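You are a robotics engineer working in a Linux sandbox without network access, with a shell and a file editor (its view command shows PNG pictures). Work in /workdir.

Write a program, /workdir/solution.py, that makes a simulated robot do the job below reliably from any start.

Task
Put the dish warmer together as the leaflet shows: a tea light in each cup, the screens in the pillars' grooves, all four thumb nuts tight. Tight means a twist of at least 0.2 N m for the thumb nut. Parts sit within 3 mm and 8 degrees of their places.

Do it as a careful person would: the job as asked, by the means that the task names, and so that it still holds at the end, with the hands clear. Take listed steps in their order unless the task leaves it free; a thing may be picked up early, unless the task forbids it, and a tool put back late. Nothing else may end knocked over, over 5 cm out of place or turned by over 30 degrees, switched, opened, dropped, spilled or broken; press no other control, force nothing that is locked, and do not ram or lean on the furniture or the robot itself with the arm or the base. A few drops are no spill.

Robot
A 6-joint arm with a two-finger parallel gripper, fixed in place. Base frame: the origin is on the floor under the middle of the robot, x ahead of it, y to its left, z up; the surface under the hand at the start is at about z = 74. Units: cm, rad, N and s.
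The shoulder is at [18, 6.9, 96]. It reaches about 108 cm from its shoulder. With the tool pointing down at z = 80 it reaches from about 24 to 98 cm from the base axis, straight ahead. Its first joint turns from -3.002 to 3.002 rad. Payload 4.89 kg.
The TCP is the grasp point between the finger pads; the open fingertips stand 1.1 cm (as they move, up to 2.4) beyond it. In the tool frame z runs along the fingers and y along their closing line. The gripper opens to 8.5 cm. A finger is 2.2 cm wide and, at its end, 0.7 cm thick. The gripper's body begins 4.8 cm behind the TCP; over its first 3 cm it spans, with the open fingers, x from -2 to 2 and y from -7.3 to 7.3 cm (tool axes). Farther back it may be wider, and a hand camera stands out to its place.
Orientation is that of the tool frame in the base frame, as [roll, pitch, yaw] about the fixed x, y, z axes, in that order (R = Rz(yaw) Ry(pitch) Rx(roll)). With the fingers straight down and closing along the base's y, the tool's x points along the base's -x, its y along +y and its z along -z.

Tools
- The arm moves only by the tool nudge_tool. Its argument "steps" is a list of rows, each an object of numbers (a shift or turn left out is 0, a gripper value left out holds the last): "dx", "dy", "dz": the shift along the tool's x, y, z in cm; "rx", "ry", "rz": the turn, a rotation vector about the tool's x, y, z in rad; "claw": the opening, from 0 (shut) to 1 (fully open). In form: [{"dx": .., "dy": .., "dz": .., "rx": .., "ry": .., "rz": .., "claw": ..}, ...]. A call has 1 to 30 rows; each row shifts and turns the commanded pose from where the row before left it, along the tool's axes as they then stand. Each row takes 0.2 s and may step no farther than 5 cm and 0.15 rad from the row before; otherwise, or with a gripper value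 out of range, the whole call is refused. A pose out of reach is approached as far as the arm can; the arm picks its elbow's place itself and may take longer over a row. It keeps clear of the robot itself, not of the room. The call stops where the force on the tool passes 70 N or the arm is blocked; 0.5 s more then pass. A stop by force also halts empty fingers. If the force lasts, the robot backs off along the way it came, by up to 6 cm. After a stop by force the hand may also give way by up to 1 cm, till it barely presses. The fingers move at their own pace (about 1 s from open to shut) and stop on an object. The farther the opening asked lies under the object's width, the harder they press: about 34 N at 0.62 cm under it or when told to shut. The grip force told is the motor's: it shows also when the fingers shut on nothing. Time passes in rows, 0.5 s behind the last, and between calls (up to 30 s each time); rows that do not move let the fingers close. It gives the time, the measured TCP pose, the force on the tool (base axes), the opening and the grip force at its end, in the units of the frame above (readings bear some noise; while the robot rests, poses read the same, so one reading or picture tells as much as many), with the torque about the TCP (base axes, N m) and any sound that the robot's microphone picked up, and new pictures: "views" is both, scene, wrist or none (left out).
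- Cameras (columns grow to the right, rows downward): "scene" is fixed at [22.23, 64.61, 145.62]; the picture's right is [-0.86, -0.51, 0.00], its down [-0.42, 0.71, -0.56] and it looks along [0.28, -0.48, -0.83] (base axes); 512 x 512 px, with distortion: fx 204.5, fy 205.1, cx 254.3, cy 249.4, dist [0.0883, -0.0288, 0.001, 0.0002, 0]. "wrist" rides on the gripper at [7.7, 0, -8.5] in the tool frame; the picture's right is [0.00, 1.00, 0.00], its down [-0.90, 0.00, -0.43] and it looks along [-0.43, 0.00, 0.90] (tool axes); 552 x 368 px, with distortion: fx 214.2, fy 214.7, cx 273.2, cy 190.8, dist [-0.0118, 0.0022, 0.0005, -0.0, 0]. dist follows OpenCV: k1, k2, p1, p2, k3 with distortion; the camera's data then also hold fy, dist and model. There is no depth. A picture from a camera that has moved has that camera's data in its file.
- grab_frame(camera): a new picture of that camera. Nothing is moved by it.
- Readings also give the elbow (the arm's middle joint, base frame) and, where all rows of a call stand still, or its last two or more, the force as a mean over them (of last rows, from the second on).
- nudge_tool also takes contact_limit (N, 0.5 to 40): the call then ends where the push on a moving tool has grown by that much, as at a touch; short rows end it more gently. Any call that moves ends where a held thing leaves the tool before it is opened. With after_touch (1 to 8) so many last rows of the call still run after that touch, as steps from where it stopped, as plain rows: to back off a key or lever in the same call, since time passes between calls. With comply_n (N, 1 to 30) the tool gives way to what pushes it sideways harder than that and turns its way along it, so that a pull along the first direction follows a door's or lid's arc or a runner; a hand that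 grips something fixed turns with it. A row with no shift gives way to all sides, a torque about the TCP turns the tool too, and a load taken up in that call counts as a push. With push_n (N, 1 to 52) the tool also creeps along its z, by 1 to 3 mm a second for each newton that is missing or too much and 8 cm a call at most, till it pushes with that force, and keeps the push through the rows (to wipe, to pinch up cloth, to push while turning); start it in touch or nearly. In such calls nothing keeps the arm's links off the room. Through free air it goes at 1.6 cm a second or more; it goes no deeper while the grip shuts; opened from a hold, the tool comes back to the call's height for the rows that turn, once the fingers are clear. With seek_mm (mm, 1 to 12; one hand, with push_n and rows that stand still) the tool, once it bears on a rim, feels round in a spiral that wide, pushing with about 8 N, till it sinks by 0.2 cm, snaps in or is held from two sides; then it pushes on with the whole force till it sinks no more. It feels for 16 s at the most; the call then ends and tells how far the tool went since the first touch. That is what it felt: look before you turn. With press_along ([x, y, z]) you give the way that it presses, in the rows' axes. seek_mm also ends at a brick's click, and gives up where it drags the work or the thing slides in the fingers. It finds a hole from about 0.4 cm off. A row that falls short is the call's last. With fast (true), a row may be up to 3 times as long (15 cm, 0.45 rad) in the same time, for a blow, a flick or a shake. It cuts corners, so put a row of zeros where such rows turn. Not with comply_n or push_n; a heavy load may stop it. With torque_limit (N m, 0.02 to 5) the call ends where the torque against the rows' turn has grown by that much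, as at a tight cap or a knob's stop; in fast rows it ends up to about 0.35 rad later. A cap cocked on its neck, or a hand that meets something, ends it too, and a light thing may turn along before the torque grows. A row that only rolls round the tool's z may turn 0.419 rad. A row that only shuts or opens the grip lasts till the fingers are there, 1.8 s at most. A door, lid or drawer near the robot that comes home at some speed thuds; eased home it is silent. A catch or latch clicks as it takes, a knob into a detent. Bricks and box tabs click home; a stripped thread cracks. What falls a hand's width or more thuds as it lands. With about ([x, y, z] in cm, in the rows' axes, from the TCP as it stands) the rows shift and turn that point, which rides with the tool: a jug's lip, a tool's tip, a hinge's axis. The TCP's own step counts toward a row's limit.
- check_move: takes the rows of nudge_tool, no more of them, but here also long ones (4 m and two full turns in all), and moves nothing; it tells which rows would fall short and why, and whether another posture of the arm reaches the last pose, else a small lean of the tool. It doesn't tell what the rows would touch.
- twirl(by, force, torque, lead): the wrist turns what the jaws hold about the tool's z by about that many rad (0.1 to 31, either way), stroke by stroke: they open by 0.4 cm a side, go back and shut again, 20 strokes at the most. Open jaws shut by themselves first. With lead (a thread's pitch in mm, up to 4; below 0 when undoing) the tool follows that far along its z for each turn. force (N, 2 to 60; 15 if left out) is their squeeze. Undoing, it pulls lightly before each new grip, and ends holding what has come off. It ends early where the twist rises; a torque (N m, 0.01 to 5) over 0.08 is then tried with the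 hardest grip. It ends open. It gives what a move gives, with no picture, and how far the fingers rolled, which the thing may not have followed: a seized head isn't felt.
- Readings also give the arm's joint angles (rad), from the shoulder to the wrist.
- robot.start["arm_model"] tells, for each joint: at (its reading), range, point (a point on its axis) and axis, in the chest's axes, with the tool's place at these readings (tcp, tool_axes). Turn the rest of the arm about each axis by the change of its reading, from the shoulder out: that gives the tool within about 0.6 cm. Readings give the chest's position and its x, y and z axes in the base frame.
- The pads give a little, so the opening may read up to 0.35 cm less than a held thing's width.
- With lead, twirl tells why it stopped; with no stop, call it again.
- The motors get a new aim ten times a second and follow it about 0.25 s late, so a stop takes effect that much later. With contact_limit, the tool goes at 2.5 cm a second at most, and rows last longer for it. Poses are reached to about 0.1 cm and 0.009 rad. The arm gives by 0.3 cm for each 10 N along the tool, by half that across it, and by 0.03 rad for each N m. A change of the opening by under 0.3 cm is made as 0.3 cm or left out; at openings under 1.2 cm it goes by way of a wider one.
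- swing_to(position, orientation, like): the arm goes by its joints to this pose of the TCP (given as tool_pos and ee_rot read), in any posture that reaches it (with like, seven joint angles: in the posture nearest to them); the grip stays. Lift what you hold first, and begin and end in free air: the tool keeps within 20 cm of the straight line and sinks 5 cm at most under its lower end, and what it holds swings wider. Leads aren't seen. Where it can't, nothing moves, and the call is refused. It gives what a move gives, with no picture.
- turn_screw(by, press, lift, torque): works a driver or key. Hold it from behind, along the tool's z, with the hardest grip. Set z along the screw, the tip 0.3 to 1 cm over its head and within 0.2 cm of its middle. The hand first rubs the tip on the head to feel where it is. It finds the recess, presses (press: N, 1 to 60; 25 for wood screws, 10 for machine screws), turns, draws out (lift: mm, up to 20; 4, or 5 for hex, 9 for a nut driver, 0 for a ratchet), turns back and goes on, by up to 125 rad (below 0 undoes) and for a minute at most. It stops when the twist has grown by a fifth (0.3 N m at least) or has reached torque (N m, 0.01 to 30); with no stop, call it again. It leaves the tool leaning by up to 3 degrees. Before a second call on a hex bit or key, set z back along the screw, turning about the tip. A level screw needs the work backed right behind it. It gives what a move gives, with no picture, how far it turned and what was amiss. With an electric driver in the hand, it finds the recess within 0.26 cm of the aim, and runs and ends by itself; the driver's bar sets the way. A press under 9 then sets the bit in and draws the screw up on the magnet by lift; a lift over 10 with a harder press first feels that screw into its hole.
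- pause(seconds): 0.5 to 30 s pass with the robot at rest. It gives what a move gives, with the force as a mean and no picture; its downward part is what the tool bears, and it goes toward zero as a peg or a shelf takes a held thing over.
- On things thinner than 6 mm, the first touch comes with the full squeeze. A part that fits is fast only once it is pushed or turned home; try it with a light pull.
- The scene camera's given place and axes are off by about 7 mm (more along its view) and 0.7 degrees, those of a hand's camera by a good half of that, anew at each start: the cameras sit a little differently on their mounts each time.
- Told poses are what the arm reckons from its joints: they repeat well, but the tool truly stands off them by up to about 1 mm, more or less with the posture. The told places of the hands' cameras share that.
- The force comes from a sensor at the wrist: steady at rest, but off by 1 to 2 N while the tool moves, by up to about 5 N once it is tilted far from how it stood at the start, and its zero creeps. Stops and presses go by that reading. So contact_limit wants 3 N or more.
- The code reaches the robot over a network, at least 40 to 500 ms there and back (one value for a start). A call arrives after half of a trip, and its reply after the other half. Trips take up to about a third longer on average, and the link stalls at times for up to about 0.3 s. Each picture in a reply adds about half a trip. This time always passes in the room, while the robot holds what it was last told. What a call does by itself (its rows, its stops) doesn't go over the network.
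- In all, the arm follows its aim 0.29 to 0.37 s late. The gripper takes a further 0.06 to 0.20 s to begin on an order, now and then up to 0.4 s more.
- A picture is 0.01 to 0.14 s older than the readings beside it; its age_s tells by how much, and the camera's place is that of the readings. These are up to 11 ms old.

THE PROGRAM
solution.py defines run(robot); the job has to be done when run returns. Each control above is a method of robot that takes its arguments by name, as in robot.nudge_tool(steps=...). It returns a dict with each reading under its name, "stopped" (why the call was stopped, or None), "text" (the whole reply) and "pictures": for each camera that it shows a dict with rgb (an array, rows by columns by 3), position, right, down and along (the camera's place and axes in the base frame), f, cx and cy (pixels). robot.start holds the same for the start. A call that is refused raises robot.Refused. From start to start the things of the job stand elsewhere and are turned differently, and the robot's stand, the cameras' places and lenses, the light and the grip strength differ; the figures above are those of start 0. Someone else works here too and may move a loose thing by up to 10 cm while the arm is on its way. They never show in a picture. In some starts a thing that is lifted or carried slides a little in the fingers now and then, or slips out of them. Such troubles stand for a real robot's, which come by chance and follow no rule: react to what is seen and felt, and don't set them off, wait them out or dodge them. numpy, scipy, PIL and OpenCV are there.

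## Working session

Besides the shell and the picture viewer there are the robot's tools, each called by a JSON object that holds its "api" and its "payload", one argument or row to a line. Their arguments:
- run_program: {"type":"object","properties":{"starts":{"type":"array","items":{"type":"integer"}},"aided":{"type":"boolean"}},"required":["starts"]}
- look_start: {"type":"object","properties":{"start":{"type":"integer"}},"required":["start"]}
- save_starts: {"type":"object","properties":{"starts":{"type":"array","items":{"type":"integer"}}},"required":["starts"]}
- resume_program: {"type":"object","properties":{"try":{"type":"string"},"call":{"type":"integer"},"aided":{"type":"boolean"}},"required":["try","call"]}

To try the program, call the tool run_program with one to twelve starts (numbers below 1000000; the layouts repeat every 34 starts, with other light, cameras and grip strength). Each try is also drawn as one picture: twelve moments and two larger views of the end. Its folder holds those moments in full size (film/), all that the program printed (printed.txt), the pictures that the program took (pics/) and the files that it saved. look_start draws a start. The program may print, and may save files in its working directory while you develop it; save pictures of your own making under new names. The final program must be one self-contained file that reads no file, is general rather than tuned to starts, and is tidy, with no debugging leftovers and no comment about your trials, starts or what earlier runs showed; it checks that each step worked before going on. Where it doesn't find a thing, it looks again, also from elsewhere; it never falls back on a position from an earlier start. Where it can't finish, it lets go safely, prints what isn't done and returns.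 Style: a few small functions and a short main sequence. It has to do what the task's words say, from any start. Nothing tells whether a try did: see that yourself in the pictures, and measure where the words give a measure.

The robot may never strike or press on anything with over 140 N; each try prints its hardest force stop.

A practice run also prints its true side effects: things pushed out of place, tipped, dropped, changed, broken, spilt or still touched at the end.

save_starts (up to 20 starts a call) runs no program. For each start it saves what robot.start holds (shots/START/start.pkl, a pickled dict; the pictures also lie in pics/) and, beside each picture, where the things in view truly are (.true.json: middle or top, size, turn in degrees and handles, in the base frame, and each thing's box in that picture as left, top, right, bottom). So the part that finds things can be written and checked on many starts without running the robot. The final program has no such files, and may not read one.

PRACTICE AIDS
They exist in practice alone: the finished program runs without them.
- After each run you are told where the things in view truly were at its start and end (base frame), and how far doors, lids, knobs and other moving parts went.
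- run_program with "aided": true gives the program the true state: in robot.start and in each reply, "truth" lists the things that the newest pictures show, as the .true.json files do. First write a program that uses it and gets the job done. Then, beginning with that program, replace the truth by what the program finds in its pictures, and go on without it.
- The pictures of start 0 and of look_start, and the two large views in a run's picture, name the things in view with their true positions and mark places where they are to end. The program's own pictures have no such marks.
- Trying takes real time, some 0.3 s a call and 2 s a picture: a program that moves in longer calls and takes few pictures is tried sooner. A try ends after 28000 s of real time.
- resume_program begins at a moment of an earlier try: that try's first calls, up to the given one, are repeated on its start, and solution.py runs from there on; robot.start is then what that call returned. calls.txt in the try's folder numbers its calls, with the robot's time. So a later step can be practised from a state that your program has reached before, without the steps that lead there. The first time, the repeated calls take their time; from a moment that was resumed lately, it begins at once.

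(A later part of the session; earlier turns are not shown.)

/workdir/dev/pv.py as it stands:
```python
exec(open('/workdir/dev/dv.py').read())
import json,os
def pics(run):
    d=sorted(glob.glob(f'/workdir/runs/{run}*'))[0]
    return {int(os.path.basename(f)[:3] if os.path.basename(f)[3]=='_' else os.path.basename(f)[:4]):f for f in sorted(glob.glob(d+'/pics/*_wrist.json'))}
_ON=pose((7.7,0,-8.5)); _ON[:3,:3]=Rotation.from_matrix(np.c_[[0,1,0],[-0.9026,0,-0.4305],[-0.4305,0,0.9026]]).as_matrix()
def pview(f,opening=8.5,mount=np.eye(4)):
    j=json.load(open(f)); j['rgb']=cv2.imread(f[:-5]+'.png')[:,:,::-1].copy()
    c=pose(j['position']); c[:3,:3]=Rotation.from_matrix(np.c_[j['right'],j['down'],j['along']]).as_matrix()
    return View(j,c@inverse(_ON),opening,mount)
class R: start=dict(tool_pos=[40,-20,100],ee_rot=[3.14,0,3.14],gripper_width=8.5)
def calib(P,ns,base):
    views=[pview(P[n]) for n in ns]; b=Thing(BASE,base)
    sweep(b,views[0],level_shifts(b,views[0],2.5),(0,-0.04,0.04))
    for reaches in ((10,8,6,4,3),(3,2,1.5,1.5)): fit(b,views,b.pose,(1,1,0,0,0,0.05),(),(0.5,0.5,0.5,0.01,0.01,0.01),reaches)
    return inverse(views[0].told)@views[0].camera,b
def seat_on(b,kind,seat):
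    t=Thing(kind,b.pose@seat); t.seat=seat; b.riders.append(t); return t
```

View /workdir/dev/out/b.jpg

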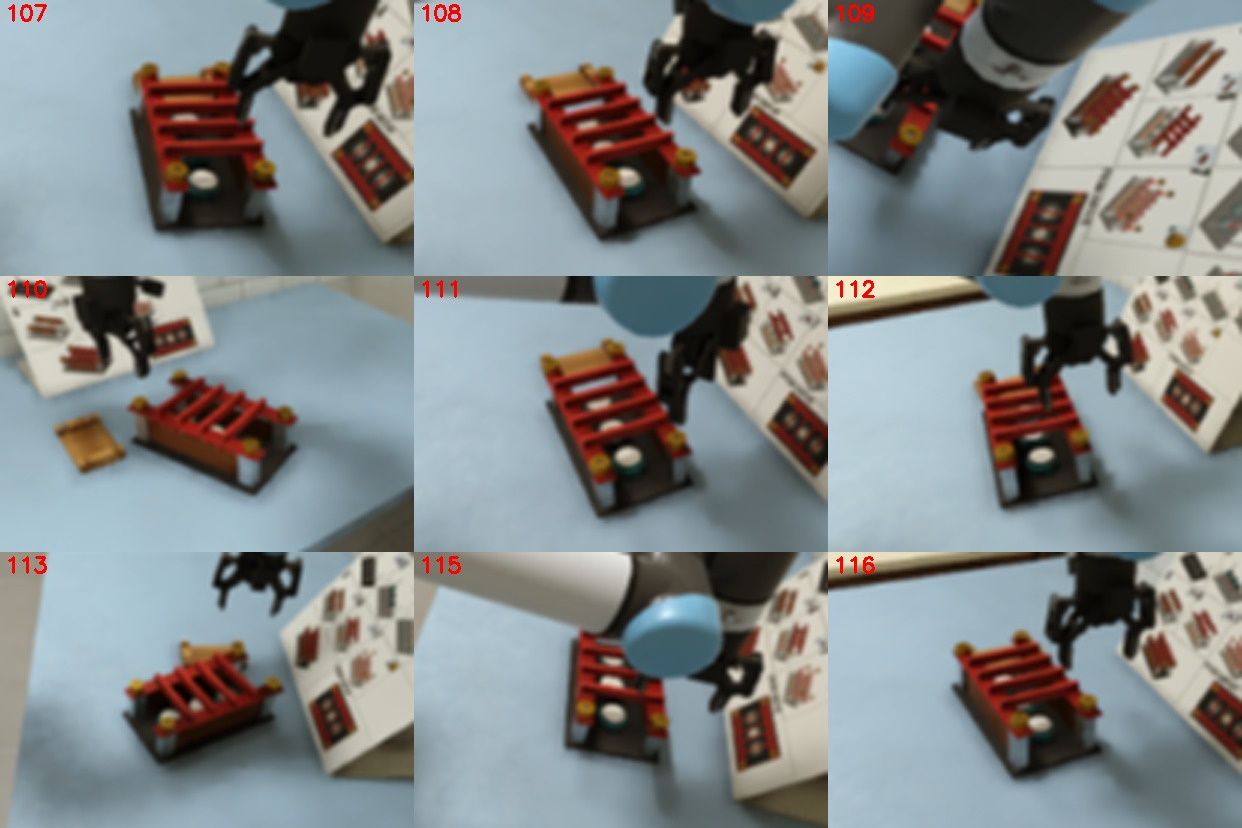

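View /workdir/runs/062_start114/film.png

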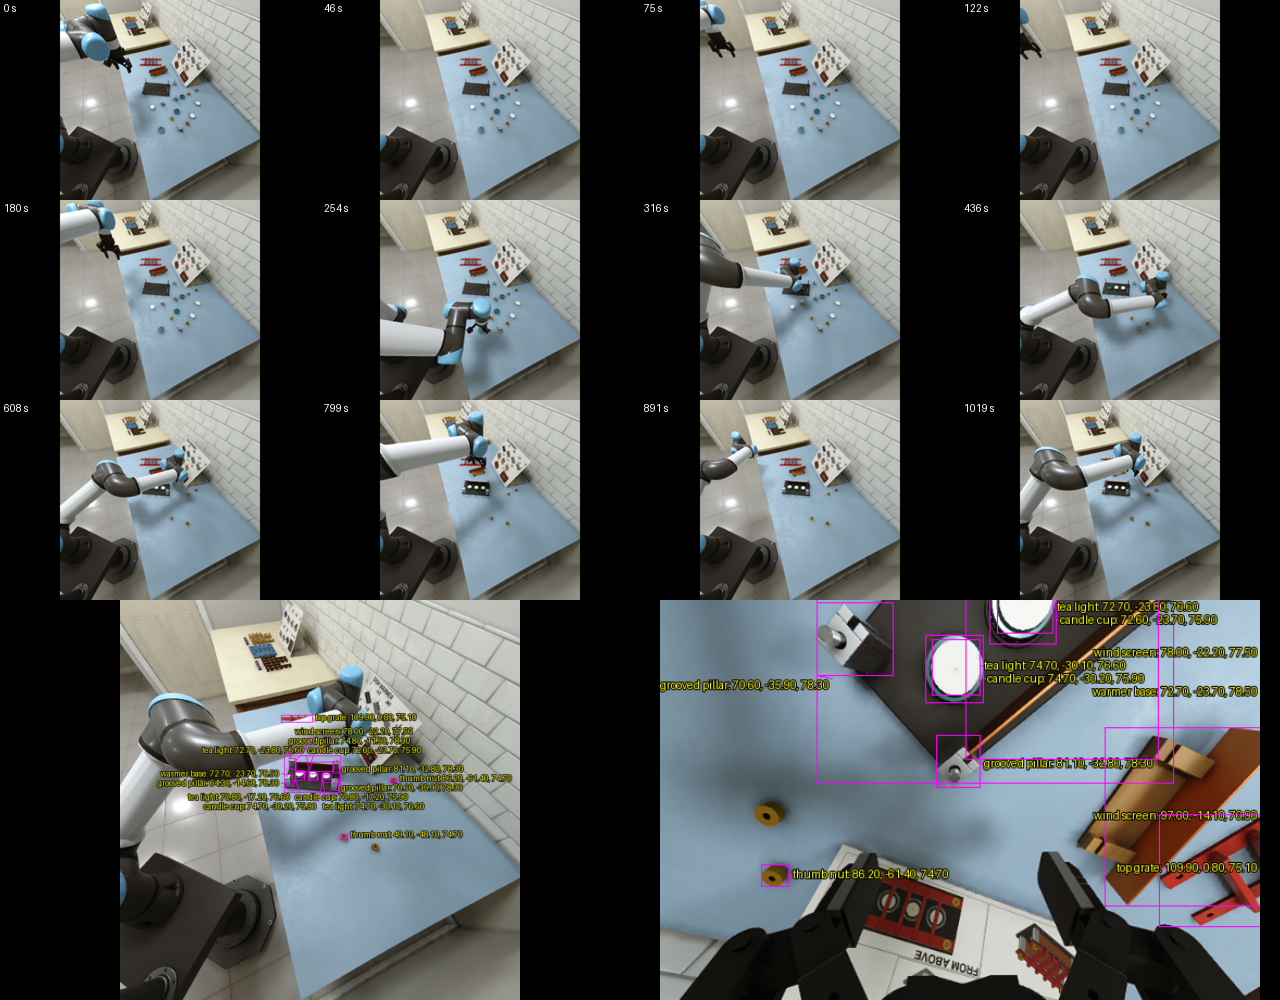

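```bash
cd /workdir && cat dev/src_062/*.py | cmp - solution.py && echo same; ls; ls -d */062* 2>/dev/null | head -20; cat dev/q.py; cat dev/mont.py
```

```text
same
dev
pics
runs
shots
solution.py
start0
runs/062_start107
runs/062_start108
runs/062_start109
runs/062_start110
runs/062_start111
runs/062_start112
runs/062_start113
runs/062_start114
runs/062_start115
runs/062_start116
exec(open('/workdir/dev/pv.py').read())
P=pics(sys.argv[1]); lo,hi=int(sys.argv[2]),int(sys.argv[3])
for n,f in P.items():
    if lo<=n<=hi:
        v=pview(f); y,l=yaw_and_lean(v.tool); print(n,v.tool[:3,3].round(1),round(y,2),round(float(np.linalg.norm(l)),2),end=' | ')
import sys,pickle,cv2,numpy as np
# mont.py out cols scale files...
out,cols,sc=sys.argv[1],int(sys.argv[2]),float(sys.argv[3])
ims=[]
for f in sys.argv[4:]:
    if f.endswith('.pkl'):
        o=pickle.load(open(f,'rb'))
        o=o[1] if isinstance(o,tuple) else o
        im=(list(o['pictures'].values())[0]['rgb'] if 'pictures' in o else o['rgb'])[:,:,::-1].copy()
    else: im=cv2.imread(f)
    im=cv2.resize(im,None,fx=sc,fy=sc,interpolation=cv2.INTER_CUBIC if sc>1 else cv2.INTER_AREA)
    cv2.putText(im,f.split('/')[-1][:-4],(5,18),0,0.6,(0,0,255),2); ims.append(im)
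h=max(i.shape[0] for i in ims); w=max(i.shape[1] for i in ims)
ims=[cv2.copyMakeBorder(i,0,h-i.shape[0],0,w-i.shape[1],0) for i in ims]
while len(ims)%cols: ims.append(np.zeros_like(ims[0]))
cv2.imwrite(out,np.vstack([np.hstack(ims[r:r+cols]) for r in range(0,len(ims),cols)]),[1,93])
```

```bash
cd /workdir && cat runs/062_start114/printed.txt; ls runs/062_start114; ls runs/062_start114/pics | wc -l; cat dev/pv.py; wc -l dev/src/*.py
```

```text
Trouble: the camera shows no table.
Trouble: the base was not found.
Trouble: the fingers shut to 0.0 cm on the screen.
Trouble: the fingers shut to 0.0 cm on the screen.
Trouble: the fingers shut to 0.0 cm on the screen.
Trouble: the fingers shut to 0.0 cm on the screen.
Trouble: the looks at the screen do not agree.
Trouble: the fingers shut to 0.0 cm on the screen.
Trouble: the fingers shut to 0.0 cm on the screen.
Trouble: the looks at the screen do not agree.
Trouble: the fingers shut to 0.0 cm on the screen.
Trouble: the fingers shut to 0.0 cm on the screen.
Not in place: 1 x grate, 1 x screen, 4 x thumb nut
calls.txt
film
film.png
pics
printed.txt
solution.py
462
exec(open('/workdir/dev/dv.py').read())
import json,os
def pics(run):
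    d=sorted(glob.glob(f'/workdir/runs/{run}*'))[0]
    return {int(os.path.basename(f)[:3] if os.path.basename(f)[3]=='_' else os.path.basename(f)[:4]):f for f in sorted(glob.glob(d+'/pics/*_wrist.json'))}
_ON=pose((7.7,0,-8.5)); _ON[:3,:3]=Rotation.from_matrix(np.c_[[0,1,0],[-0.9026,0,-0.4305],[-0.4305,0,0.9026]]).as_matrix()
def pview(f,opening=8.5,mount=np.eye(4)):
    j=json.load(open(f)); j['rgb']=cv2.imread(f[:-5]+'.png')[:,:,::-1].copy()
    c=pose(j['position']); c[:3,:3]=Rotation.from_matrix(np.c_[j['right'],j['down'],j['along']]).as_matrix()
    return View(j,c@inverse(_ON),opening,mount)
class R: start=dict(tool_pos=[40,-20,100],ee_rot=[3.14,0,3.14],gripper_width=8.5)
def calib(P,ns,base):
    views=[pview(P[n]) for n in ns]; b=Thing(BASE,base)
    sweep(b,views[0],level_shifts(b,views[0],2.5),(0,-0.04,0.04))
    for reaches in ((10,8,6,4,3),(3,2,1.5,1.5)): fit(b,views,b.pose,(1,1,0,0,0,0.05),(),(0.5,0.5,0.5,0.01,0.01,0.01),reaches)
    return inverse(views[0].told)@views[0].camera,b
def seat_on(b,kind,seat):
    t=Thing(kind,b.pose@seat); t.seat=seat; b.riders.append(t); return t
   82 dev/src/a_geom.py
  162 dev/src/b_arm.py
  215 dev/src/c_parts.py
  153 dev/src/d_view.py
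  133 dev/src/e_find.py
  313 dev/src/f_bench.py
  475 dev/src/g_hand.py
  375 dev/src/h_job.py
 1908 total
```

```bash
cd /workdir && cat dev/src/a_geom.py dev/src/b_*.py dev/src/c_*.py
```

```text
"""Puts the dish warmer together: cups, tea lights, pillars, screens, grate and thumb nuts.

Lengths are in cm and angles in rad. A pose is a 4 x 4 matrix in the robot's base frame. The origin
of a part is the middle of its underside (of a pillar: the middle of the bore), with z up.
"""
import itertools
import math

import cv2
import numpy as np
from scipy.spatial.transform import Rotation

TABLE = 74.0
UP = np.array([0.0, 0.0, 1.0])
SIGNS = list(itertools.product((1, -1), repeat=2))


class Trouble(Exception):
    """A step did not work out; the message tells what was seen or felt."""


# ---------------------------------------------------------------- poses

def pose(place=(0, 0, 0), turn=(0, 0, 0)):
    matrix = np.eye(4)
    matrix[:3, :3] = cv2.Rodrigues(np.array(turn, float))[0]
    matrix[:3, 3] = place
    return matrix


def upright(x, y, z, yaw=0.0):
    return pose((x, y, z), (0, 0, yaw))


def shifted(frame, by):
    return pose(by) @ frame


def raised(frame, by):
    return shifted(frame, by * UP)


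def inverse(frame):
    return np.linalg.inv(frame)


def carry(frame, points):
    return np.asarray(points) @ frame[:3, :3].T + frame[:3, 3]


def turn_of(frame):
    return Rotation.from_matrix(frame[:3, :3]).as_rotvec()


def yaw_of(frame):
    return math.atan2(frame[1, 0], frame[0, 0])


def wrap(angle, period=2 * math.pi):
    return (angle + period / 2) % period - period / 2


def heading(yaw):
    return np.array([math.cos(yaw), math.sin(yaw), 0.0])


def apart(a, b):
    """Level distance between two poses."""
    return math.dist(a[:2, 3], b[:2, 3])


def hand_pose(place, yaw, lean=(0, 0, 0)):
    """The tool pointing down with its camera facing along yaw, the fingertips swung out by lean."""
    return pose(place, np.cross(lean, UP)) @ pose(turn=yaw * UP) @ np.diag([-1.0, 1, -1, 1])


def yaw_and_lean(tool):
    out = tool[:3, 2] * (1, 1, 0)
    lean = out / np.sinc(math.acos(np.clip(-tool[2, 2], -1, 1)) / math.pi)
    level = pose(turn=np.cross(UP, lean)) @ tool
    return math.atan2(-level[1, 0], -level[0, 0]), lean


# ---------------------------------------------------------------- the arm

SHOULDER = np.array([6.0, 0.0, 96.0])
SIDE_OFFSET, WRIST_LINK, HAND_LENGTH, STRETCH = 13.4, 10.04, 24.18, 81.7
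FULL_OPENING = 8.5
SIGHT_LINE = np.linspace((6, 0, -6), (2.3, 0, -1), 4)[:, None] + np.outer((-1, 1), (1.2, 1.5, 1))


def azimuth(place):
    return math.atan2(place[1] - SHOULDER[1], place[0] - SHOULDER[0])


def posture(tool):
    """First and last joint angle, the reach left over, and the middles of the wrist's housings."""
    wrist = tool[:3, 3] - HAND_LENGTH * tool[:3, 2]
    first = azimuth(wrist) - math.asin(min(1, SIDE_OFFSET / math.dist(wrist[:2], SHOULDER[:2])))
    side = heading(first + math.pi / 2)
    link = np.cross(tool[:3, 2], side)
    link /= np.linalg.norm(link)
    knuckle = wrist - WRIST_LINK * link
    forearm = knuckle - SIDE_OFFSET * side
    last = math.atan2(-link @ tool[:3, 1], -link @ tool[:3, 0])
    return first, -last, STRETCH - math.dist(forearm, SHOULDER), np.array([wrist, knuckle, forearm])


def reachable(*tools, spare=0.6):
    return all(abs(last) < 2.95 and spare < left < 58 and housings[:, 2].min() > TABLE + 8
               for _, last, left, housings in map(posture, tools))


def straight_way(start, goal, step=4.5):
    """Poses from start to goal, turning the way that the last joint's range allows."""
    (yaw, lean), (end_yaw, end_lean) = yaw_and_lean(start), yaw_and_lean(goal)
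    (first, last), (end_first, end_last) = posture(start)[:2], posture(goal)[:2]
    swing = end_first - first - end_last + last
    swing += wrap(end_yaw - yaw - swing)
    shift = goal[:3, 3] - start[:3, 3]
    count = math.ceil(max(np.linalg.norm(shift) / step, 0.5,
                          math.hypot(swing, 1.3 * np.linalg.norm(end_lean - lean)) / 0.135))
    return [hand_pose(start[:3, 3] + s * shift, yaw + s * swing, lean + s * (end_lean - lean))
            for s in np.linspace(0, 1, count + 1)]


def tip_depth(opening):
    """How far the fingertips stand beyond the TCP."""
    return float(np.interp(opening, (2.7, 3.8, 4.8, 6.5, 7.5, 8.5), (2.42, 2.3, 2.14, 1.8, 1.5, 1.11)))


def hand_boxes(opening):
    """Boxes round the fingers, their links, the body and the camera, in the tool frame."""
    half, tip = opening / 2, tip_depth(opening)
    finger = [((-1.1, half, tip - 3.9), (1.1, half + 0.9, tip)),
              ((-1.4, half + 0.3, tip - 4.5), (1.4, half + 1.5, tip - 0.9)),
              ((-1.9, half, -5.5), (1.9, min(half + 4.0, 7.3), tip - 3.6))]
    mirrored = [((lo[0], -hi[1], lo[2]), (hi[0], -lo[1], hi[2])) for lo, hi in finger]
    body = [((-2, -7.3, -9), (2, 7.3, -4.8)), ((-6, -4, -22), (4, 4, -7)), ((4, -2.3, -12), (10.3, 2.3, -7.2))]
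    return np.array(finger + mirrored + body)


def lowest(tool, boxes):
    """The height of the lowest corner of boxes in the tool frame."""
    return tool[2, 3] + (boxes * tool[2, :3]).min(1).sum(1).min()


def clearance(tool, boxes, cloud):
    """How far the hand's boxes and the wrist stay from a cloud of points and from the arm's inner
    limits; below 0 out of reach."""
    if not reachable(tool):
        return -1.0
    left, housings = posture(tool)[2:]
    local = carry(inverse(tool), cloud)
    local = local[(abs(local) < abs(boxes).max((0, 1)) + 3).all(1), None]
    outside = np.maximum(np.maximum(boxes[:, 0] - local, local - boxes[:, 1]), 0)
    wrist = np.linalg.norm(cloud[cloud[:, 2] > TABLE + 3, None] - housings, axis=2)
    return min(np.linalg.norm(outside, axis=2).min(initial=3), wrist.min(initial=10) - 7, (58 - left) / 3)


class Arm:
    """Moves the tool to absolute poses. The robot takes steps from its last aim and does not tell
    that aim, so it is estimated from the readings."""

    def __init__(self, robot):
        self.robot = robot
        self.read(robot.start)
        self.lose_aim()

    def read(self, reply):
        self.reply = reply
        self.tool = pose(reply["tool_pos"], Rotation.from_euler("xyz", reply["ee_rot"]).as_rotvec())
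        self.opening = reply["gripper_width"]
        return reply

    @property
    def load(self):
        """The force and the torque on the tool."""
        return np.r_[self.reply["contact_force"], self.reply["ft_torque"]]

    def lose_aim(self):
        self.aim, self.doubt = self.tool.copy(), np.diag([0.06] * 3 + [0.004] * 3) ** 2

    def track_aim(self, goal):
        """One Kalman step: a wrong idea of the aim's turn shows as a miss that grows with the way."""
        spread = np.eye(6)
        spread[:3, 3:] = np.cross(goal[:3, 3] - self.aim[:3, 3], np.eye(3))
        doubt = spread @ self.doubt @ spread.T + np.diag([0.003] * 3 + [0.0001] * 3) ** 2
        miss = np.r_[self.tool[:3, 3] - goal[:3, 3], turn_of(self.tool @ inverse(goal))]
        if np.linalg.norm(miss[:3]) > 0.7 or np.linalg.norm(miss[3:]) > 0.03:
            return self.lose_aim()
        gain = doubt @ np.linalg.inv(doubt + np.diag([0.04] * 3 + [0.003] * 3) ** 2)
        fix = gain @ miss
        self.aim, self.doubt = pose(turn=fix[3:]) @ goal, doubt - gain @ doubt
        self.aim[:3, 3] = goal[:3, 3] + fix[:3]

    def move(self, goal, opening=None, step=4.5, look=False, touch=None, push=None):
        """Goes straight to goal. With touch (N) it stops at a contact, and tells whether it did.
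        With push (N) it keeps pressing along the fingers on the way."""
        way = straight_way(self.aim, goal, step)
        way += [way[-1]] * (2 if look else 0)
        for i in range(0, len(way) - 1, 30):
            leg = way[i:i + 31]
            rows = [dict(zip(("dx", "dy", "dz", "rx", "ry", "rz"), map(float, [*d[:3, 3], *turn_of(d)])))
                    for d in (inverse(a) @ b for a, b in zip(leg, leg[1:]))]
            if opening is not None:
                rows[0]["claw"] = float(np.clip(opening / FULL_OPENING, 0, 1))
            options = {"contact_limit": touch} if touch else {"push_n": push} if push else {}
            if look and i + 31 >= len(way):
                options["views"] = "wrist"
            if self.read(self.robot.nudge_tool(steps=rows, **options))["stopped"]:
                return self.stopped(goal, touch)
        if touch:
            self.aim = goal.copy()
        elif push:
            self.lose_aim()
        else:
            self.track_aim(goal)
        return False

    def stopped(self, goal, touch):
        why = self.reply["stopped"]
        if not touch or "as much as was asked" not in why:
            self.lose_aim()
            raise Trouble(why)
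        line = goal[:3, 3] - self.aim[:3, 3]
        line /= np.linalg.norm(line)
        self.aim = shifted(self.aim, line * (line @ (self.tool[:3, 3] - self.aim[:3, 3])))
        self.doubt[:3, :3] += np.outer(line, line) * 0.1 ** 2
        return True

    def dial(self, goal, tolerance):
        """Goes to goal until its turn is met; the arm ignores small turns, so it swings away first."""
        for _ in range(8):
            self.move(goal)
            if np.linalg.norm(turn_of(self.tool @ inverse(goal)) * (0.5, 0.5, 1)) < tolerance:
                return
            self.move(goal @ pose(turn=(0, 0, 0.04)))
        self.move(goal)

    def fingers(self, opening, look=False):
        row = {"claw": float(np.clip(opening / FULL_OPENING, 0, 1))}
        self.read(self.robot.nudge_tool(steps=[row, {"dz": 0.0}], **({"views": "wrist"} if look else {})))

# ---------------------------------------------------------------- the parts

PLATE_TOP, RING_HEIGHT, ROD_TOP, CUP_FLOOR, PILLAR_HEIGHT, RAIL = 1.2, 0.5, 9.1, 0.5, 6.2, 0.5
THREAD_PITCH, RACK_TOP = 1.25, 2.1
SLOTS = [upright(0, y, 0.6) for y in (-2.5, 2.5)]
RINGS = (-6.8, 0.0, 6.8)
RODS = [(11.5 * sx, 5.5 * sy) for sx, sy in SIGNS]
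BARS = (-6.8, -2.27, 2.27, 6.8)
ALL_ROUND, LENGTHWISE, CROSSWISE = np.arange(24) * math.pi / 12, (0, math.pi), (math.pi / 2, -math.pi / 2)


def circle(radius, x=0.0, y=0.0):
    angles = np.linspace(0, 2 * math.pi, int(12 + 10 * radius), endpoint=False)
    return (x, y) + radius / math.cos(angles[1] / 2) * np.c_[np.cos(angles), np.sin(angles)]


def oblong(half_x, half_y, x=0.0, y=0.0):
    return (x, y) + np.array([(-1, -1), (1, -1), (1, 1), (-1, 1)]) * (half_x, half_y)


def spread(start, end, count):
    return np.linspace(start, end, 2 * max(1, round(count)) + 1)[1::2]


def prism(outline, low, high, spacing=0.4, posts=3, creases=True):
    """Samples of a prism's edges, posts of them on each upright one. A row holds the point, the
    tangent, the normals of the two faces, and whether the edge shows when both faces do."""
    ends = np.roll(outline, -1, axis=0)
    ways = np.array([heading(math.atan2(y, x)) for x, y in ends - outline])
    outs, rows = np.cross(ways, UP), []
    for start, end, way, out, before in zip(outline, ends, ways, outs, np.roll(outs, 1, axis=0)):
        for point in spread(start, end, max(math.dist(start, end) / spacing, 3 * (len(outline) == 4))):
            rows += [[*point, high, *way, *UP, *out, creases], [*point, low, *way, *-UP, *out, creases]]
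        rows += [[*start, z, *UP, *before, *out, creases and before @ out < 0.5] for z in spread(low, high, posts)]
    return np.array(rows, float)


def rim(outline, z, facing=1):
    """Samples of a hole's edge in a face that looks up (1) or down (-1)."""
    rows = prism(outline, z, z)
    rows = rows[rows[:, 8] == facing]
    rows[:, 9:12] = rows[:, 6:9]
    return rows


def plate_edges():
    """The plate's bevelled top edge, trusted only from well inside, where it hides its own shadow."""
    rows = prism(oblong(13.5, 7.5), 0, PLATE_TOP - 0.13, creases=False)
    rows[:, 11] = 0.24
    return rows[rows[:, 8] == 1]


def screen_edges():
    """A screen's edges. From steeply above only its bright top counts, and the ends of that fourfold."""
    rows = prism(oblong(10.4, 0.15), 0, 4.6, 0.5, 14, False)
    rows[:, [8, 11]] -= 0.5 * (rows[:, [8, 11]] == 0)
    return np.vstack([rows, *[rows[(rows[:, 8] == 1) & (abs(rows[:, 9]) > 0.5)]] * 3])


def block(outline, low, high):
    return [(*outline.min(0), low), (*outline.max(0), high)]


def round_blocks(radius, low, high):
    return [block(oblong(radius * math.cos(a), radius * math.sin(a)), low, high) for a in (0.4, 0.8, 1.2)]


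class Kind:
    """One sort of part.

    edges and blocks are its shape, and period is the turn about z that leaves it the same. It is
    taken as found where the share sure of its edges shows. A pinch is (x, y, the height of the
    fingertips, the hand's yaw, width, and maybe a roll of all that about x). It is put in place by
    its pinches, and may be shifted by its handles too.
    """

    def __init__(self, name, edges, blocks, count=0, colour=None, period=0.0, sure=0.6, pinches=(), handles=()):
        self.name, self.count, self.colour, self.period, self.sure = name, count, colour, period, sure
        self.edges, self.blocks, self.pinches, self.handles = np.vstack(edges), np.array(blocks, float), pinches, handles
        tops = [(x, y, hi[2]) for lo, hi in self.blocks for x in spread(lo[0], hi[0], 1) for y in spread(lo[1], hi[1], 1)]
        self.points = np.unique(np.vstack([self.edges[:, :3], *self.blocks, tops]), axis=0)
        self.middle = (self.points.min(0) + self.points.max(0)) / 2
        self.size = np.ptp(self.points, axis=0)
        self.large = bool(self.size.max() > 10)


def by_its_ends(height):
    """The pinches of a part that lies on its side by its top and its foot."""
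    return [(0, height / 2, -0.5, yaw, height, math.pi / 2) for yaw in LENGTHWISE]


def disc(name, tiers, holes, tips, handles=(), **more):
    """A round part made of tiers (radius, low, high), the widest and highest first."""
    return Kind(name, [prism(circle(radius), *heights) for radius, *heights in tiers] + holes,
                [box for tier in tiers for box in round_blocks(*tier)],
                pinches=[(0, 0, tips, yaw, 2 * tiers[0][0]) for yaw in ALL_ROUND],
                handles=[*handles, *by_its_ends(tiers[0][2])], **more)


PILLAR_OUTLINE = np.array([(-1, -1), (1.7, -1), (1.7, -0.23), (1, -0.23), (1, 0.23), (1.7, 0.23), (1.7, 1), (-1, 1)])
GRATE_PRISMS = ([(oblong(13.5, 1.4, y=y), 0, RAIL) for y in (-5.5, 5.5)]
                + [(oblong(0.44, 6.5, x=x), RAIL, 2.3) for x in BARS])
LEAFLET_PRISMS = [(oblong(14 - z / 2.4, 21.5, x=14 + z / 2.4), z, z + 1.5) for z in np.arange(0, 26, 1.5)]

BASE = Kind("base", [plate_edges()] + [prism(circle(0.35, *rod), PLATE_TOP, ROD_TOP, 1, 10, False) for rod in RODS],
            [block(oblong(13.3, 7.3), 0, 1.0)], 1, "dark", math.pi, 0.62,
            handles=[(0, 0, PLATE_TOP + 0.7, yaw, 4.72) for yaw in LENGTHWISE])
CUP = disc("cup", [(2.36, 0, 1.5)], [rim(circle(2.0), 1.5)], count=3, colour="teal", sure=0.6, tips=0.65)
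TEA = disc("tea light", [(1.9, 0, 1.8)], [], count=3, colour="pale", sure=0.8, tips=0.7,
           handles=[(0, 0, 1.25, yaw, 3.8) for yaw in ALL_ROUND[::2]])
NUT = disc("thumb nut", [(1.32, 0.33, 1.5), (0.75, 0, 0.33)], [rim(circle(0.42), 1.5), rim(circle(0.42), 0, -1)],
           count=4, colour="brass", sure=0.75, tips=0.4)
PILLAR = Kind("pillar", [prism(PILLAR_OUTLINE, 0, PILLAR_HEIGHT, 0.3, 9),
                         rim(circle(0.44), PILLAR_HEIGHT), rim(circle(0.44), 0, -1)],
              [block(oblong(1, 1), 0, PILLAR_HEIGHT)]
              + [block(oblong(0.35, 0.385, 1.35, y), 0, PILLAR_HEIGHT) for y in (-0.615, 0.615)],
              4, "pale", 2 * math.pi, 0.65,
              [(0, 0, 3.3, yaw, 2.0) for yaw in LENGTHWISE] + [(0.35, 0, 3.3, yaw, 2.7) for yaw in CROSSWISE],
              by_its_ends(PILLAR_HEIGHT))
SCREEN = Kind("screen", [screen_edges()], [block(oblong(10.4, 0.15), 0, 4.6)],
              2, "copper", math.pi, 0.75, [(-2 * math.cos(yaw), 0, 3.2, yaw, 0.3) for yaw in LENGTHWISE],
              [(x, 0, 3.4, yaw, 0.3) for x in (0, -4, 4, -6, 6) for yaw in LENGTHWISE])
SHEET = Kind("screen", [prism(oblong(10.4, 0.15), 0, 4.6, 0.5, 9, False)], SCREEN.blocks, 0, "rust", math.pi)
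GRATE = Kind("grate", [prism(*part, 0.6, 1, False) for part in GRATE_PRISMS] + [rim(circle(0.47, *rod), RAIL) for rod in RODS],
             [block(*part) for part in GRATE_PRISMS], 1, "red", math.pi, 0.68,
             [(0, 0, 1.0, yaw, 5.5) for yaw in CROSSWISE],
             [(x, y, 1.0, yaw, 1.0) for x in BARS[::3] for y in (0, -2.5, 2.5, -5.4, 5.4) for yaw in CROSSWISE]
             + [(*rod, 0.12, yaw, 2.8) for rod in RODS for yaw in LENGTHWISE])
RACK = Kind("rack", [prism(oblong(7, y), 0, 0.6) for y in (1, 2, 3, 4)] + [prism(oblong(1, 4, x), 0, RACK_TOP) for x in (-6, 6)],
            [block(oblong(7, 4), 0, 0.6)])
LEAFLET = Kind("leaflet", [prism(*part, 1.5, 1) for part in LEAFLET_PRISMS], [block(*part) for part in LEAFLET_PRISMS[2::4]])
KINDS = (BASE, GRATE, SCREEN, CUP, NUT, PILLAR, TEA)


class Rest:
    """One way in which a part can lie on the table: its pose there, the heights at which it shows
    its colour, the turns at which to look for it, and the finer turns to try round each of those."""

    def __init__(self, kind, turn=(0, 0, 0), levels=(1.0,), lift=0.0):
        points = carry(pose(turn=turn), kind.points)
        length, width, height = np.ptp(points, axis=0)
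        self.pose, self.levels = pose((lift - points[:, 2].min()) * UP, turn), lift + height * np.array(levels)
        period = kind.period if abs(self.pose[2, 2]) > 0.99 else 2 * math.pi
        self.yaws, self.turns = [0.0], np.arange(0, period + 0.01, math.pi / 18)
        if max(length / width, width / length) > 1.5:
            self.yaws = np.arange(0, math.pi, 0.08 if kind.large else 0.2)
        if kind.large:
            self.turns = np.linspace(-0.09, 0.09, 7)


FLIPPED, ON_EDGE, ON_BACK, ON_SIDE = (math.pi, 0, 0), (0, math.pi / 2, 0), (0, -math.pi / 2, 0), (math.pi / 2, 0, 0)
UPRIGHT_FACE = (0.3, 0.6, 0.9)
RESTS = {BASE: [Rest(BASE, levels=(0.1,))],
         GRATE: [Rest(GRATE, levels=(0.3,))],
         SCREEN: [Rest(SCREEN, levels=UPRIGHT_FACE, lift=0.6), Rest(SCREEN, ON_SIDE, lift=0.5)],
         CUP: [Rest(CUP, levels=(0.7,)), Rest(CUP, FLIPPED), Rest(CUP, ON_EDGE, UPRIGHT_FACE)],
         TEA: [Rest(TEA), Rest(TEA, ON_EDGE, (0.8,))],
         NUT: [Rest(NUT), Rest(NUT, FLIPPED), Rest(NUT, ON_EDGE, UPRIGHT_FACE)],
         PILLAR: [Rest(PILLAR, turn) for turn in ((0, 0, 0), ON_EDGE, ON_BACK, ON_SIDE)]}


class Thing:
    """One part and where it is believed to be. Its riders sit on it, each at its seat, and move with it."""

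    def __init__(self, kind, at):
        self.kind, self.seat, self.held, self.riders = kind, None, False, []
        self.pose = self.home = at

    @property
    def pose(self):
        return self._pose

    @pose.setter
    def pose(self, at):
        self._pose = at
        for rider in self.riders:
            rider.pose = at @ rider.seat

    @property
    def middle(self):
        return carry(self.pose, self.kind.middle)

    @property
    def points(self):
        return carry(self.pose, self.kind.points)

    @property
    def floor(self):
        return self.points[:, 2].min()

    @property
    def up(self):
        """The way up, in the part's own axes."""
        return self.pose[2, :3]

    @property
    def fallen(self):
        return bool(self.up[2] < 0.9)

    @property
    def sure(self):
        """The share of its edges that must show; fewer do on a part that has fallen over."""
        return 0.5 if self.fallen else self.kind.sure

    def turned_over(self):
        return Thing(self.kind, self.pose @ pose(self.kind.size[2] * UP, FLIPPED))

    def gap(self, points):
        """How far the points lie outside the thing's bounds, seen from above."""
        level = np.array(points, float)
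        level[..., 2] = self.middle[2]
        outside = abs(carry(inverse(self.pose), level) - self.kind.middle) - self.kind.size / 2
        return np.linalg.norm(np.maximum(outside, 0), axis=-1)
```

```bash
cd /workdir && cat dev/src/d_*.py dev/src/e_*.py
```

```text
# ---------------------------------------------------------------- pictures

def ramp(value, zero, one):
    return np.clip((value - zero) / (one - zero), 0, 1)


def sample(image, pixels):
    if not pixels.size:
        return np.zeros(pixels.shape[:-1] + image.shape[2:])
    flat = np.asarray(pixels, np.float32).reshape(-1, pixels.shape[-2], 2)
    found = cv2.remap(image, flat, None, cv2.INTER_LINEAR)
    return found.reshape(pixels.shape[:-1] + image.shape[2:])


def colour_masks(log, clear):
    """How well each pixel matches each colour, judged against the pale blue of the table."""
    def shades(image):
        return image[..., 0] - image[..., 2], image[..., 1] - image[..., ::2].mean(-1), image.mean(-1)
    warm, green, light = shades(log)
    blue = (clear > 0) & (abs(warm + 0.3) < 0.24) & (abs(green - 0.03) < 0.1)
    table = np.median(log[blue], axis=0) if blue.sum() > 500 else np.median(log[clear > 0], axis=0) + (-0.1, 0, 0.1)
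    warm, green, light = shades(log - table)
    copper = ramp(warm, 0.7, 1.1) * ramp(green, -0.35, -0.2)
    return {"table": ramp(abs(warm), 0.17, 0.1) * ramp(abs(green), 0.12, 0.07),
            "teal": ramp(warm, 0.05, -0.15) * ramp(green, 0.08, 0.18),
            "pale": ramp(warm, 0.07, 0.16) * ramp(warm, 0.8, 0.6) * ramp(light, -0.5, -0.25),
            "brass": ramp(warm, 0.45, 0.8) * ramp(green, -0.05, 0.08),
            "copper": copper,
            "rust": copper * ramp(warm / 2 - green, 0.5, 0.65),
            "red": ramp(warm, 0.7, 1.1) * ramp(green, -0.2, -0.35),
            "dark": ramp(light, -0.3, -0.6) * ramp(warm, 0.12, 0.22) * ramp(warm, 1.0, 0.8)}


def edge_field(log):
    """The strength of the edge at each pixel, as a vector at twice the angle of its normal."""
    slope = (cv2.Sobel(log, cv2.CV_32F, 1, 0) + 1j * cv2.Sobel(log, cv2.CV_32F, 0, 1)) / 8
    doubled = (slope * slope).mean(2)
    doubled /= abs(doubled) + 0.03 ** 2
    return np.dstack([doubled.real, doubled.imag]).astype(np.float32)


class View:
    """A picture of the wrist camera. mount is the camera's true pose relative to the told one."""

    def __init__(self, picture, tool, opening, mount):
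        self.picture, self.tool = picture, tool
        self.told = pose(picture["position"])
        self.told[:3, :3] = Rotation.from_matrix(np.c_[picture["right"], picture["down"], picture["along"]]).as_matrix()
        self.camera = self.told @ mount
        rgb = picture["rgb"].astype(np.float32)
        self.light = (rgb / 255) ** 2.2
        self.clear = np.zeros(rgb.shape[:2], np.float32)
        self.clear[3:-3, 3:-3] = 1
        for box in hand_boxes(opening)[:7]:
            corners = self.project(carry(tool, list(itertools.product(*box.T))))
            cv2.fillConvexPoly(self.clear, cv2.convexHull(corners.round().astype(np.int32)), 0)
        log = np.log(cv2.GaussianBlur(rgb, (0, 0), 0.8) + 6)
        self.masks, self.field = colour_masks(log, self.clear), edge_field(log)

    def project(self, points, camera=None):
        local = carry(inverse(self.camera if camera is None else camera), points)
        x, y = (local[..., i] / np.maximum(local[..., 2], 0.01) for i in (0, 1))
        k1, k2, p1, p2, k3 = self.picture["dist"]
        r = np.minimum(x * x + y * y, 4)
        radial = 1 + r * (k1 + r * (k2 + r * k3))
        bent = np.stack([x * radial + 2 * p1 * x * y + p2 * (r + 2 * x * x),
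                         y * radial + 2 * p2 * x * y + p1 * (r + 2 * y * y)], -1)
        return bent * (self.picture["f"], self.picture["fy"]) + (self.picture["cx"] - 0.5, self.picture["cy"] - 0.5)

    def hidden(self, points, things):
        """Which points lie behind a block of one of the things."""
        covered = np.zeros(len(points), bool)
        for thing in things:
            to_part = inverse(thing.pose)
            start = carry(to_part, points)[:, None]
            ray = carry(to_part, self.camera[:3, 3]) - start + 1e-9
            low, high = ((thing.kind.blocks[:, i] + inset - start) / ray for i, inset in ((0, 0.04), (1, -0.04)))
            enter, leave = np.minimum(low, high).max(2), np.maximum(low, high).min(2)
            covered |= ((enter < leave) & (leave > 0) & (enter < 1)).any(1)
        return covered

    def outline(self, thing):
        """Points on the edges that face the camera, each with a second point a little along its edge.
        Edges at the thing's foot are lost in the shadow there."""
        edges = thing.kind.edges
        eye = carry(inverse(thing.pose), self.camera[:3, 3]) - edges[:, :3]
        first, second = ((eye * edges[:, i:i + 3]).sum(1) > 0 for i in (6, 9))
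        edges = edges[(first != second) | (first & second & (edges[:, 12] > 0))]
        pairs = carry(thing.pose, np.stack([edges[:, :3], edges[:, :3] + 0.01 * edges[:, 3:6]], 1))
        return pairs[thing.held | (thing.kind is SHEET or thing.kind is SCREEN and thing.fallen) | (pairs[:, 0, 2] > thing.floor + 0.4)]

    def edges(self, thing, others=()):
        """The edge samples of the thing and its riders in this picture: points, their normals in
        the picture, and the share of them that nothing else covers."""
        pairs = np.vstack([self.outline(thing), *(self.outline(rider)[::3] for rider in thing.riders)])
        pairs = pairs[~self.hidden(pairs[:, 0], [thing, *thing.riders])]
        points, pixels = pairs[:, 0], self.project(pairs)
        tangents = pixels[:, 1] - pixels[:, 0]
        normals = tangents[:, ::-1] * (1, -1) / (np.linalg.norm(tangents, axis=1, keepdims=True) + 1e-9)
        shown = (sample(self.clear, pixels[:, 0]) > 0.9) & ~self.hidden(points, others)
        return points[shown], normals[shown], shown.sum() / max(len(shown), 1)

    def nearest_edges(self, pixels, normals, reach):
        """For each pixel, how far along its normal the likeliest edge lies, and that edge's contrast."""
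        steps = np.arange(-reach - 1, reach + 1.01, 0.25)
        lines = pixels[:, None] + steps[:, None] * normals[:, None]
        along = (normals[:, ::-1] * (1, -1))[:, None]
        profile = sum(sample(self.light, lines + k * along) for k in (-1, 0, 1)) / 3
        profile = cv2.GaussianBlur(profile, (5, 1), 1.2)
        slope = np.linalg.norm(profile[:, 4:] - profile[:, :-4], axis=2)
        contrast = (slope / (np.linalg.norm(profile[:, 2:-2], axis=2) + 0.03))[:, 1:-1]
        before, here, after = slope[:, :-2], slope[:, 1:-1], slope[:, 2:]
        contrast = contrast * ((here >= after) & (here > before))
        offsets = steps[3:-3] + 0.125 * (after - before) / np.maximum(2 * here - before - after, 1e-6)
        best = np.arange(len(pixels)), np.argmax(contrast * np.exp(-(steps[3:-3] / reach) ** 2), axis=1)
        return np.clip(offsets[best], -reach, reach), contrast[best]


def nudged(frame, change):
    """The motion that shifts and turns by change, in the axes of frame."""
    return frame @ pose(change[:3], change[3:]) @ inverse(frame)


def fit(thing, views, frame, doubt, others=(), mount_doubt=(0,) * 6, reaches=(3, 2, 1.5)):
    """Moves the thing so that its edges lie on those in the pictures. doubt is how far it may shift
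    and turn in the axes of frame. With mount_doubt the camera's mount is corrected too."""
    doubt = np.r_[doubt, mount_doubt]
    probes = np.diag(doubt)[doubt > 0] * 1e-3
    start, cameras, total = thing.pose, [view.camera for view in views], np.zeros(len(probes))
    for reach in reaches:
        found = []
        for view in views:
            points, normals, _ = view.edges(thing, others)
            if len(points):
                pixels = view.project(points)
                moves = [view.project(carry(nudged(frame, p[:6]), points), view.camera @ pose(p[6:9], p[9:])) - pixels
                         for p in probes]
                found.append(np.c_[(*view.nearest_edges(pixels, normals, reach), (moves * normals).sum(2).T * 1e3)])
        if not found:
            return
        found = np.vstack(found)
        offsets, contrast, slopes = found[:, 0], found[:, 1], found[:, 2:]
        step = np.zeros(len(probes))
        for width in np.geomspace(reach, 0.5, 6):
            weights = ramp(contrast, 0.03, 0.2) / (1 + ((offsets - slopes @ step) / width) ** 2) ** 2 / 0.5 ** 2
            step = np.linalg.solve(slopes.T * weights @ slopes + np.eye(len(step)), slopes.T * weights @ offsets - total)
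        total += step
        change = total @ probes * 1e3
        thing.pose = nudged(frame, change[:6]) @ start
        for view, camera in zip(views, cameras):
            view.camera = camera @ pose(change[6:9], change[9:])


# ---------------------------------------------------------------- finding parts in a picture

CELL = 0.3


def footprint(thing):
    """The thing's outline from above, as a picture centred on its middle."""
    half = int(np.linalg.norm(thing.kind.size) / 2 / CELL) + 5
    shape = np.zeros((2 * half + 1,) * 2, np.uint8)
    for box in thing.kind.blocks:
        corners = (carry(thing.pose, list(itertools.product(*box.T))) - thing.middle)[:, :2] / CELL + half
        cv2.fillConvexPoly(shape, cv2.convexHull(corners.round().astype(np.int32)), 1)
    return shape


def guesses(view, kind, rest, centre, span):
    """Poses within span of centre, and resting at its height, at which the picture has the kind's
    colour in the kind's outline, each with how well it does, the best first."""
    steps = np.arange(-span - kind.size.max() / 2, span + kind.size.max() / 2, CELL)
    cells = np.dstack([*np.meshgrid(centre[0] + steps, centre[1] + steps), np.zeros((len(steps),) * 2)])
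    levels = [view.project(cells + (centre[2] + z) * UP) for z in rest.levels]
    clear = np.min([sample(view.clear, pixels) for pixels in levels], axis=0)
    colour = np.min([sample(view.masks[kind.colour], pixels) for pixels in levels], axis=0) * clear
    if colour.sum() < 10:
        return []
    things, scores = [Thing(kind, upright(0, 0, centre[2], yaw) @ rest.pose) for yaw in rest.yaws], []
    for thing in things:
        inside = footprint(thing)
        around = cv2.dilate(inside, np.ones((7, 7))) - cv2.dilate(inside, np.ones((3, 3)))
        within, without = (cv2.filter2D(colour, -1, part / part.sum(), borderType=0)
                           / np.maximum(cv2.filter2D(clear, -1, part / part.sum(), borderType=0), 0.6)
                           for part in (inside, around))
        scores.append(within - without)
    score, which = np.max(scores, axis=0), np.argmax(scores, axis=0)
    peaks = np.argwhere((score > 0.2) & (score == cv2.dilate(score, np.ones((9, 9)))))
    peaks = sorted(map(tuple, peaks), key=lambda peak: -score[peak])[:2 * kind.count + 4]
    return [(shifted(things[which[peak]].pose, (cells[peak] - things[which[peak]].middle) * (1, 1, 0)), score[peak])
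            for peak in peaks]


def level_shifts(thing, view, span):
    """A grid of shifts up to span, about a pixel apart."""
    step = np.linalg.norm(thing.middle - view.camera[:3, 3]) / view.picture["f"] * 1.3
    steps = np.linspace(-span, span, 2 * math.ceil(span / step) + 1)
    return np.array(list(itertools.product(steps, steps, [0])))


def sweep(thing, view, shifts, turns=(0,), others=()):
    """Moves the thing by the one of shifts and the one of turns at which most edges agree."""
    start, frame, best = thing.pose, pose(thing.middle), (-1, thing.pose)
    for turn in turns:
        thing.pose = nudged(frame, (0, 0, 0, 0, 0, turn)) @ start
        points, normals, _ = view.edges(thing, others)
        if len(points):
            points, normals = (rows[::len(points) // 200 + 1] for rows in (points, normals))
            doubled = np.c_[normals[:, 0] ** 2 - normals[:, 1] ** 2, 2 * normals.prod(1)]
            scores = (sample(view.field, view.project(points + shifts[:, None])) * doubled).sum(2).mean(1)
            best = max(best, (scores.max(), shifted(thing.pose, shifts[scores.argmax()])), key=lambda b: b[0])
    thing.pose = best[1]


def support(thing, view, others=()):
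    """The share of the thing's visible edges that the picture bears out, and the share visible."""
    points, normals, shown = view.edges(thing, others)
    if len(points) < 8:
        return 0.0, 0.0
    pixels = view.project(points)
    offsets, contrast = view.nearest_edges(pixels, normals, 1.5)
    field = sample(view.field, pixels)
    aligned = np.cos(np.arctan2(field[:, 1], field[:, 0]) - 2 * np.arctan2(normals[:, 1], normals[:, 0]))
    return (ramp(contrast, 0.03, 0.1) * ramp(abs(offsets), 1.3, 0.7) * ramp(aligned, 0.3, 0.7)).mean(), shown


def evidence(thing, view, others=()):
    """How many more of the thing's edge samples show than a bare half."""
    return (support(thing, view, others)[0] - 0.5) * len(view.edges(thing, others)[0])


def coloured(thing, view, others=()):
    """The share of the kind's colour just inside the thing's visible edges, or just inside those of its top."""
    points = view.edges(thing, others)[0]
    top = points[:, 2] > thing.points[:, 2].max() - 0.1
    if top.sum() < 8:
        return 0.0
    inward = (thing.middle - points) * (1, 1, 0)
    pixels = view.project(points + 0.25 * inward / np.linalg.norm(inward, axis=1, keepdims=True))
    shares = sample(view.masks[thing.kind.colour], pixels)
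    return max(shares.mean(), shares[top].mean())


def on_table(thing, view, others=()):
    """The share of table among what the picture shows round the thing."""
    inside = footprint(thing)
    around = cv2.dilate(inside, np.ones((11, 11))) - cv2.dilate(inside, np.ones((9, 9)))
    cells = (np.argwhere(around)[:, ::-1] - len(inside) // 2) * CELL + thing.middle[:2]
    cells = np.c_[cells, np.full(len(cells), TABLE)]
    pixels = view.project(cells)
    shown = sample(view.clear, pixels) * ~view.hidden(cells, [thing, *others])
    return sample(view.masks["table"], pixels) @ shown / (shown.sum() + 1)


def wrong_way_up(thing, view, others=()):
    """Tells whether the picture clearly shows the thing the other way up than believed.
    A tea light is alike at both ends but for its wick, a dark speck that fades with distance.
    A nut's hub may be lost in shade or glare, so not seeing it proves nothing."""
    if thing.kind is NUT and thing.fallen:
        return False
    if thing.kind is not TEA:
        over = thing.turned_over()
        over.held = thing.held
        return evidence(over, view, others) > evidence(thing, view, others) + 8
    eye = view.camera[:3, 3] - thing.middle
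    facing = eye @ thing.pose[:3, 2] / np.linalg.norm(eye)
    grey = cv2.GaussianBlur(view.light.mean(2), (0, 0), 0.6) + 1e-3
    specks = grey / cv2.morphologyEx(grey, cv2.MORPH_CLOSE, np.ones((7, 7)))
    centre = [(x, y, np.sign(facing)) for x, y in itertools.product(np.arange(-0.4, 0.41, 0.05), repeat=2)]
    darkest = sample(specks, view.project(carry(thing.pose, TEA.middle + centre))).min()
    faintest = 0.75 + 0.028 * (np.linalg.norm(eye) - 13)
    return facing > 0.25 and darkest > faintest or facing < -0.25 and darkest < min(faintest, 0.85)


def settle(thing, view, span, turns, others=()):
    """Finds the exact place of a thing that lies about where it is believed to be.
    The grate and a screen look much the same one bar's distance along, so they are tried there too."""
    options = [thing]
    if thing.kind is GRATE or thing.kind is SCREEN and not thing.fallen:
        options += [Thing(thing.kind, thing.pose @ pose((bars * (BARS[1] - BARS[0]), 0, 0))) for bars in (-1, 1)]
    for option in options:
        sweep(option, view, level_shifts(option, view, span), turns, others)
        fit(option, [view], pose(option.middle), (0.5, 0.5, 0, 0, 0, 0.1 * (len(turns) > 1)), others, reaches=(2, 1.5, 1.5))
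    if len(options) > 1:
        thing.pose = max(options, key=lambda option: support(option, view, others)[0] + 0.08 * (option is thing)).pose
    return support(thing, view, others)
```

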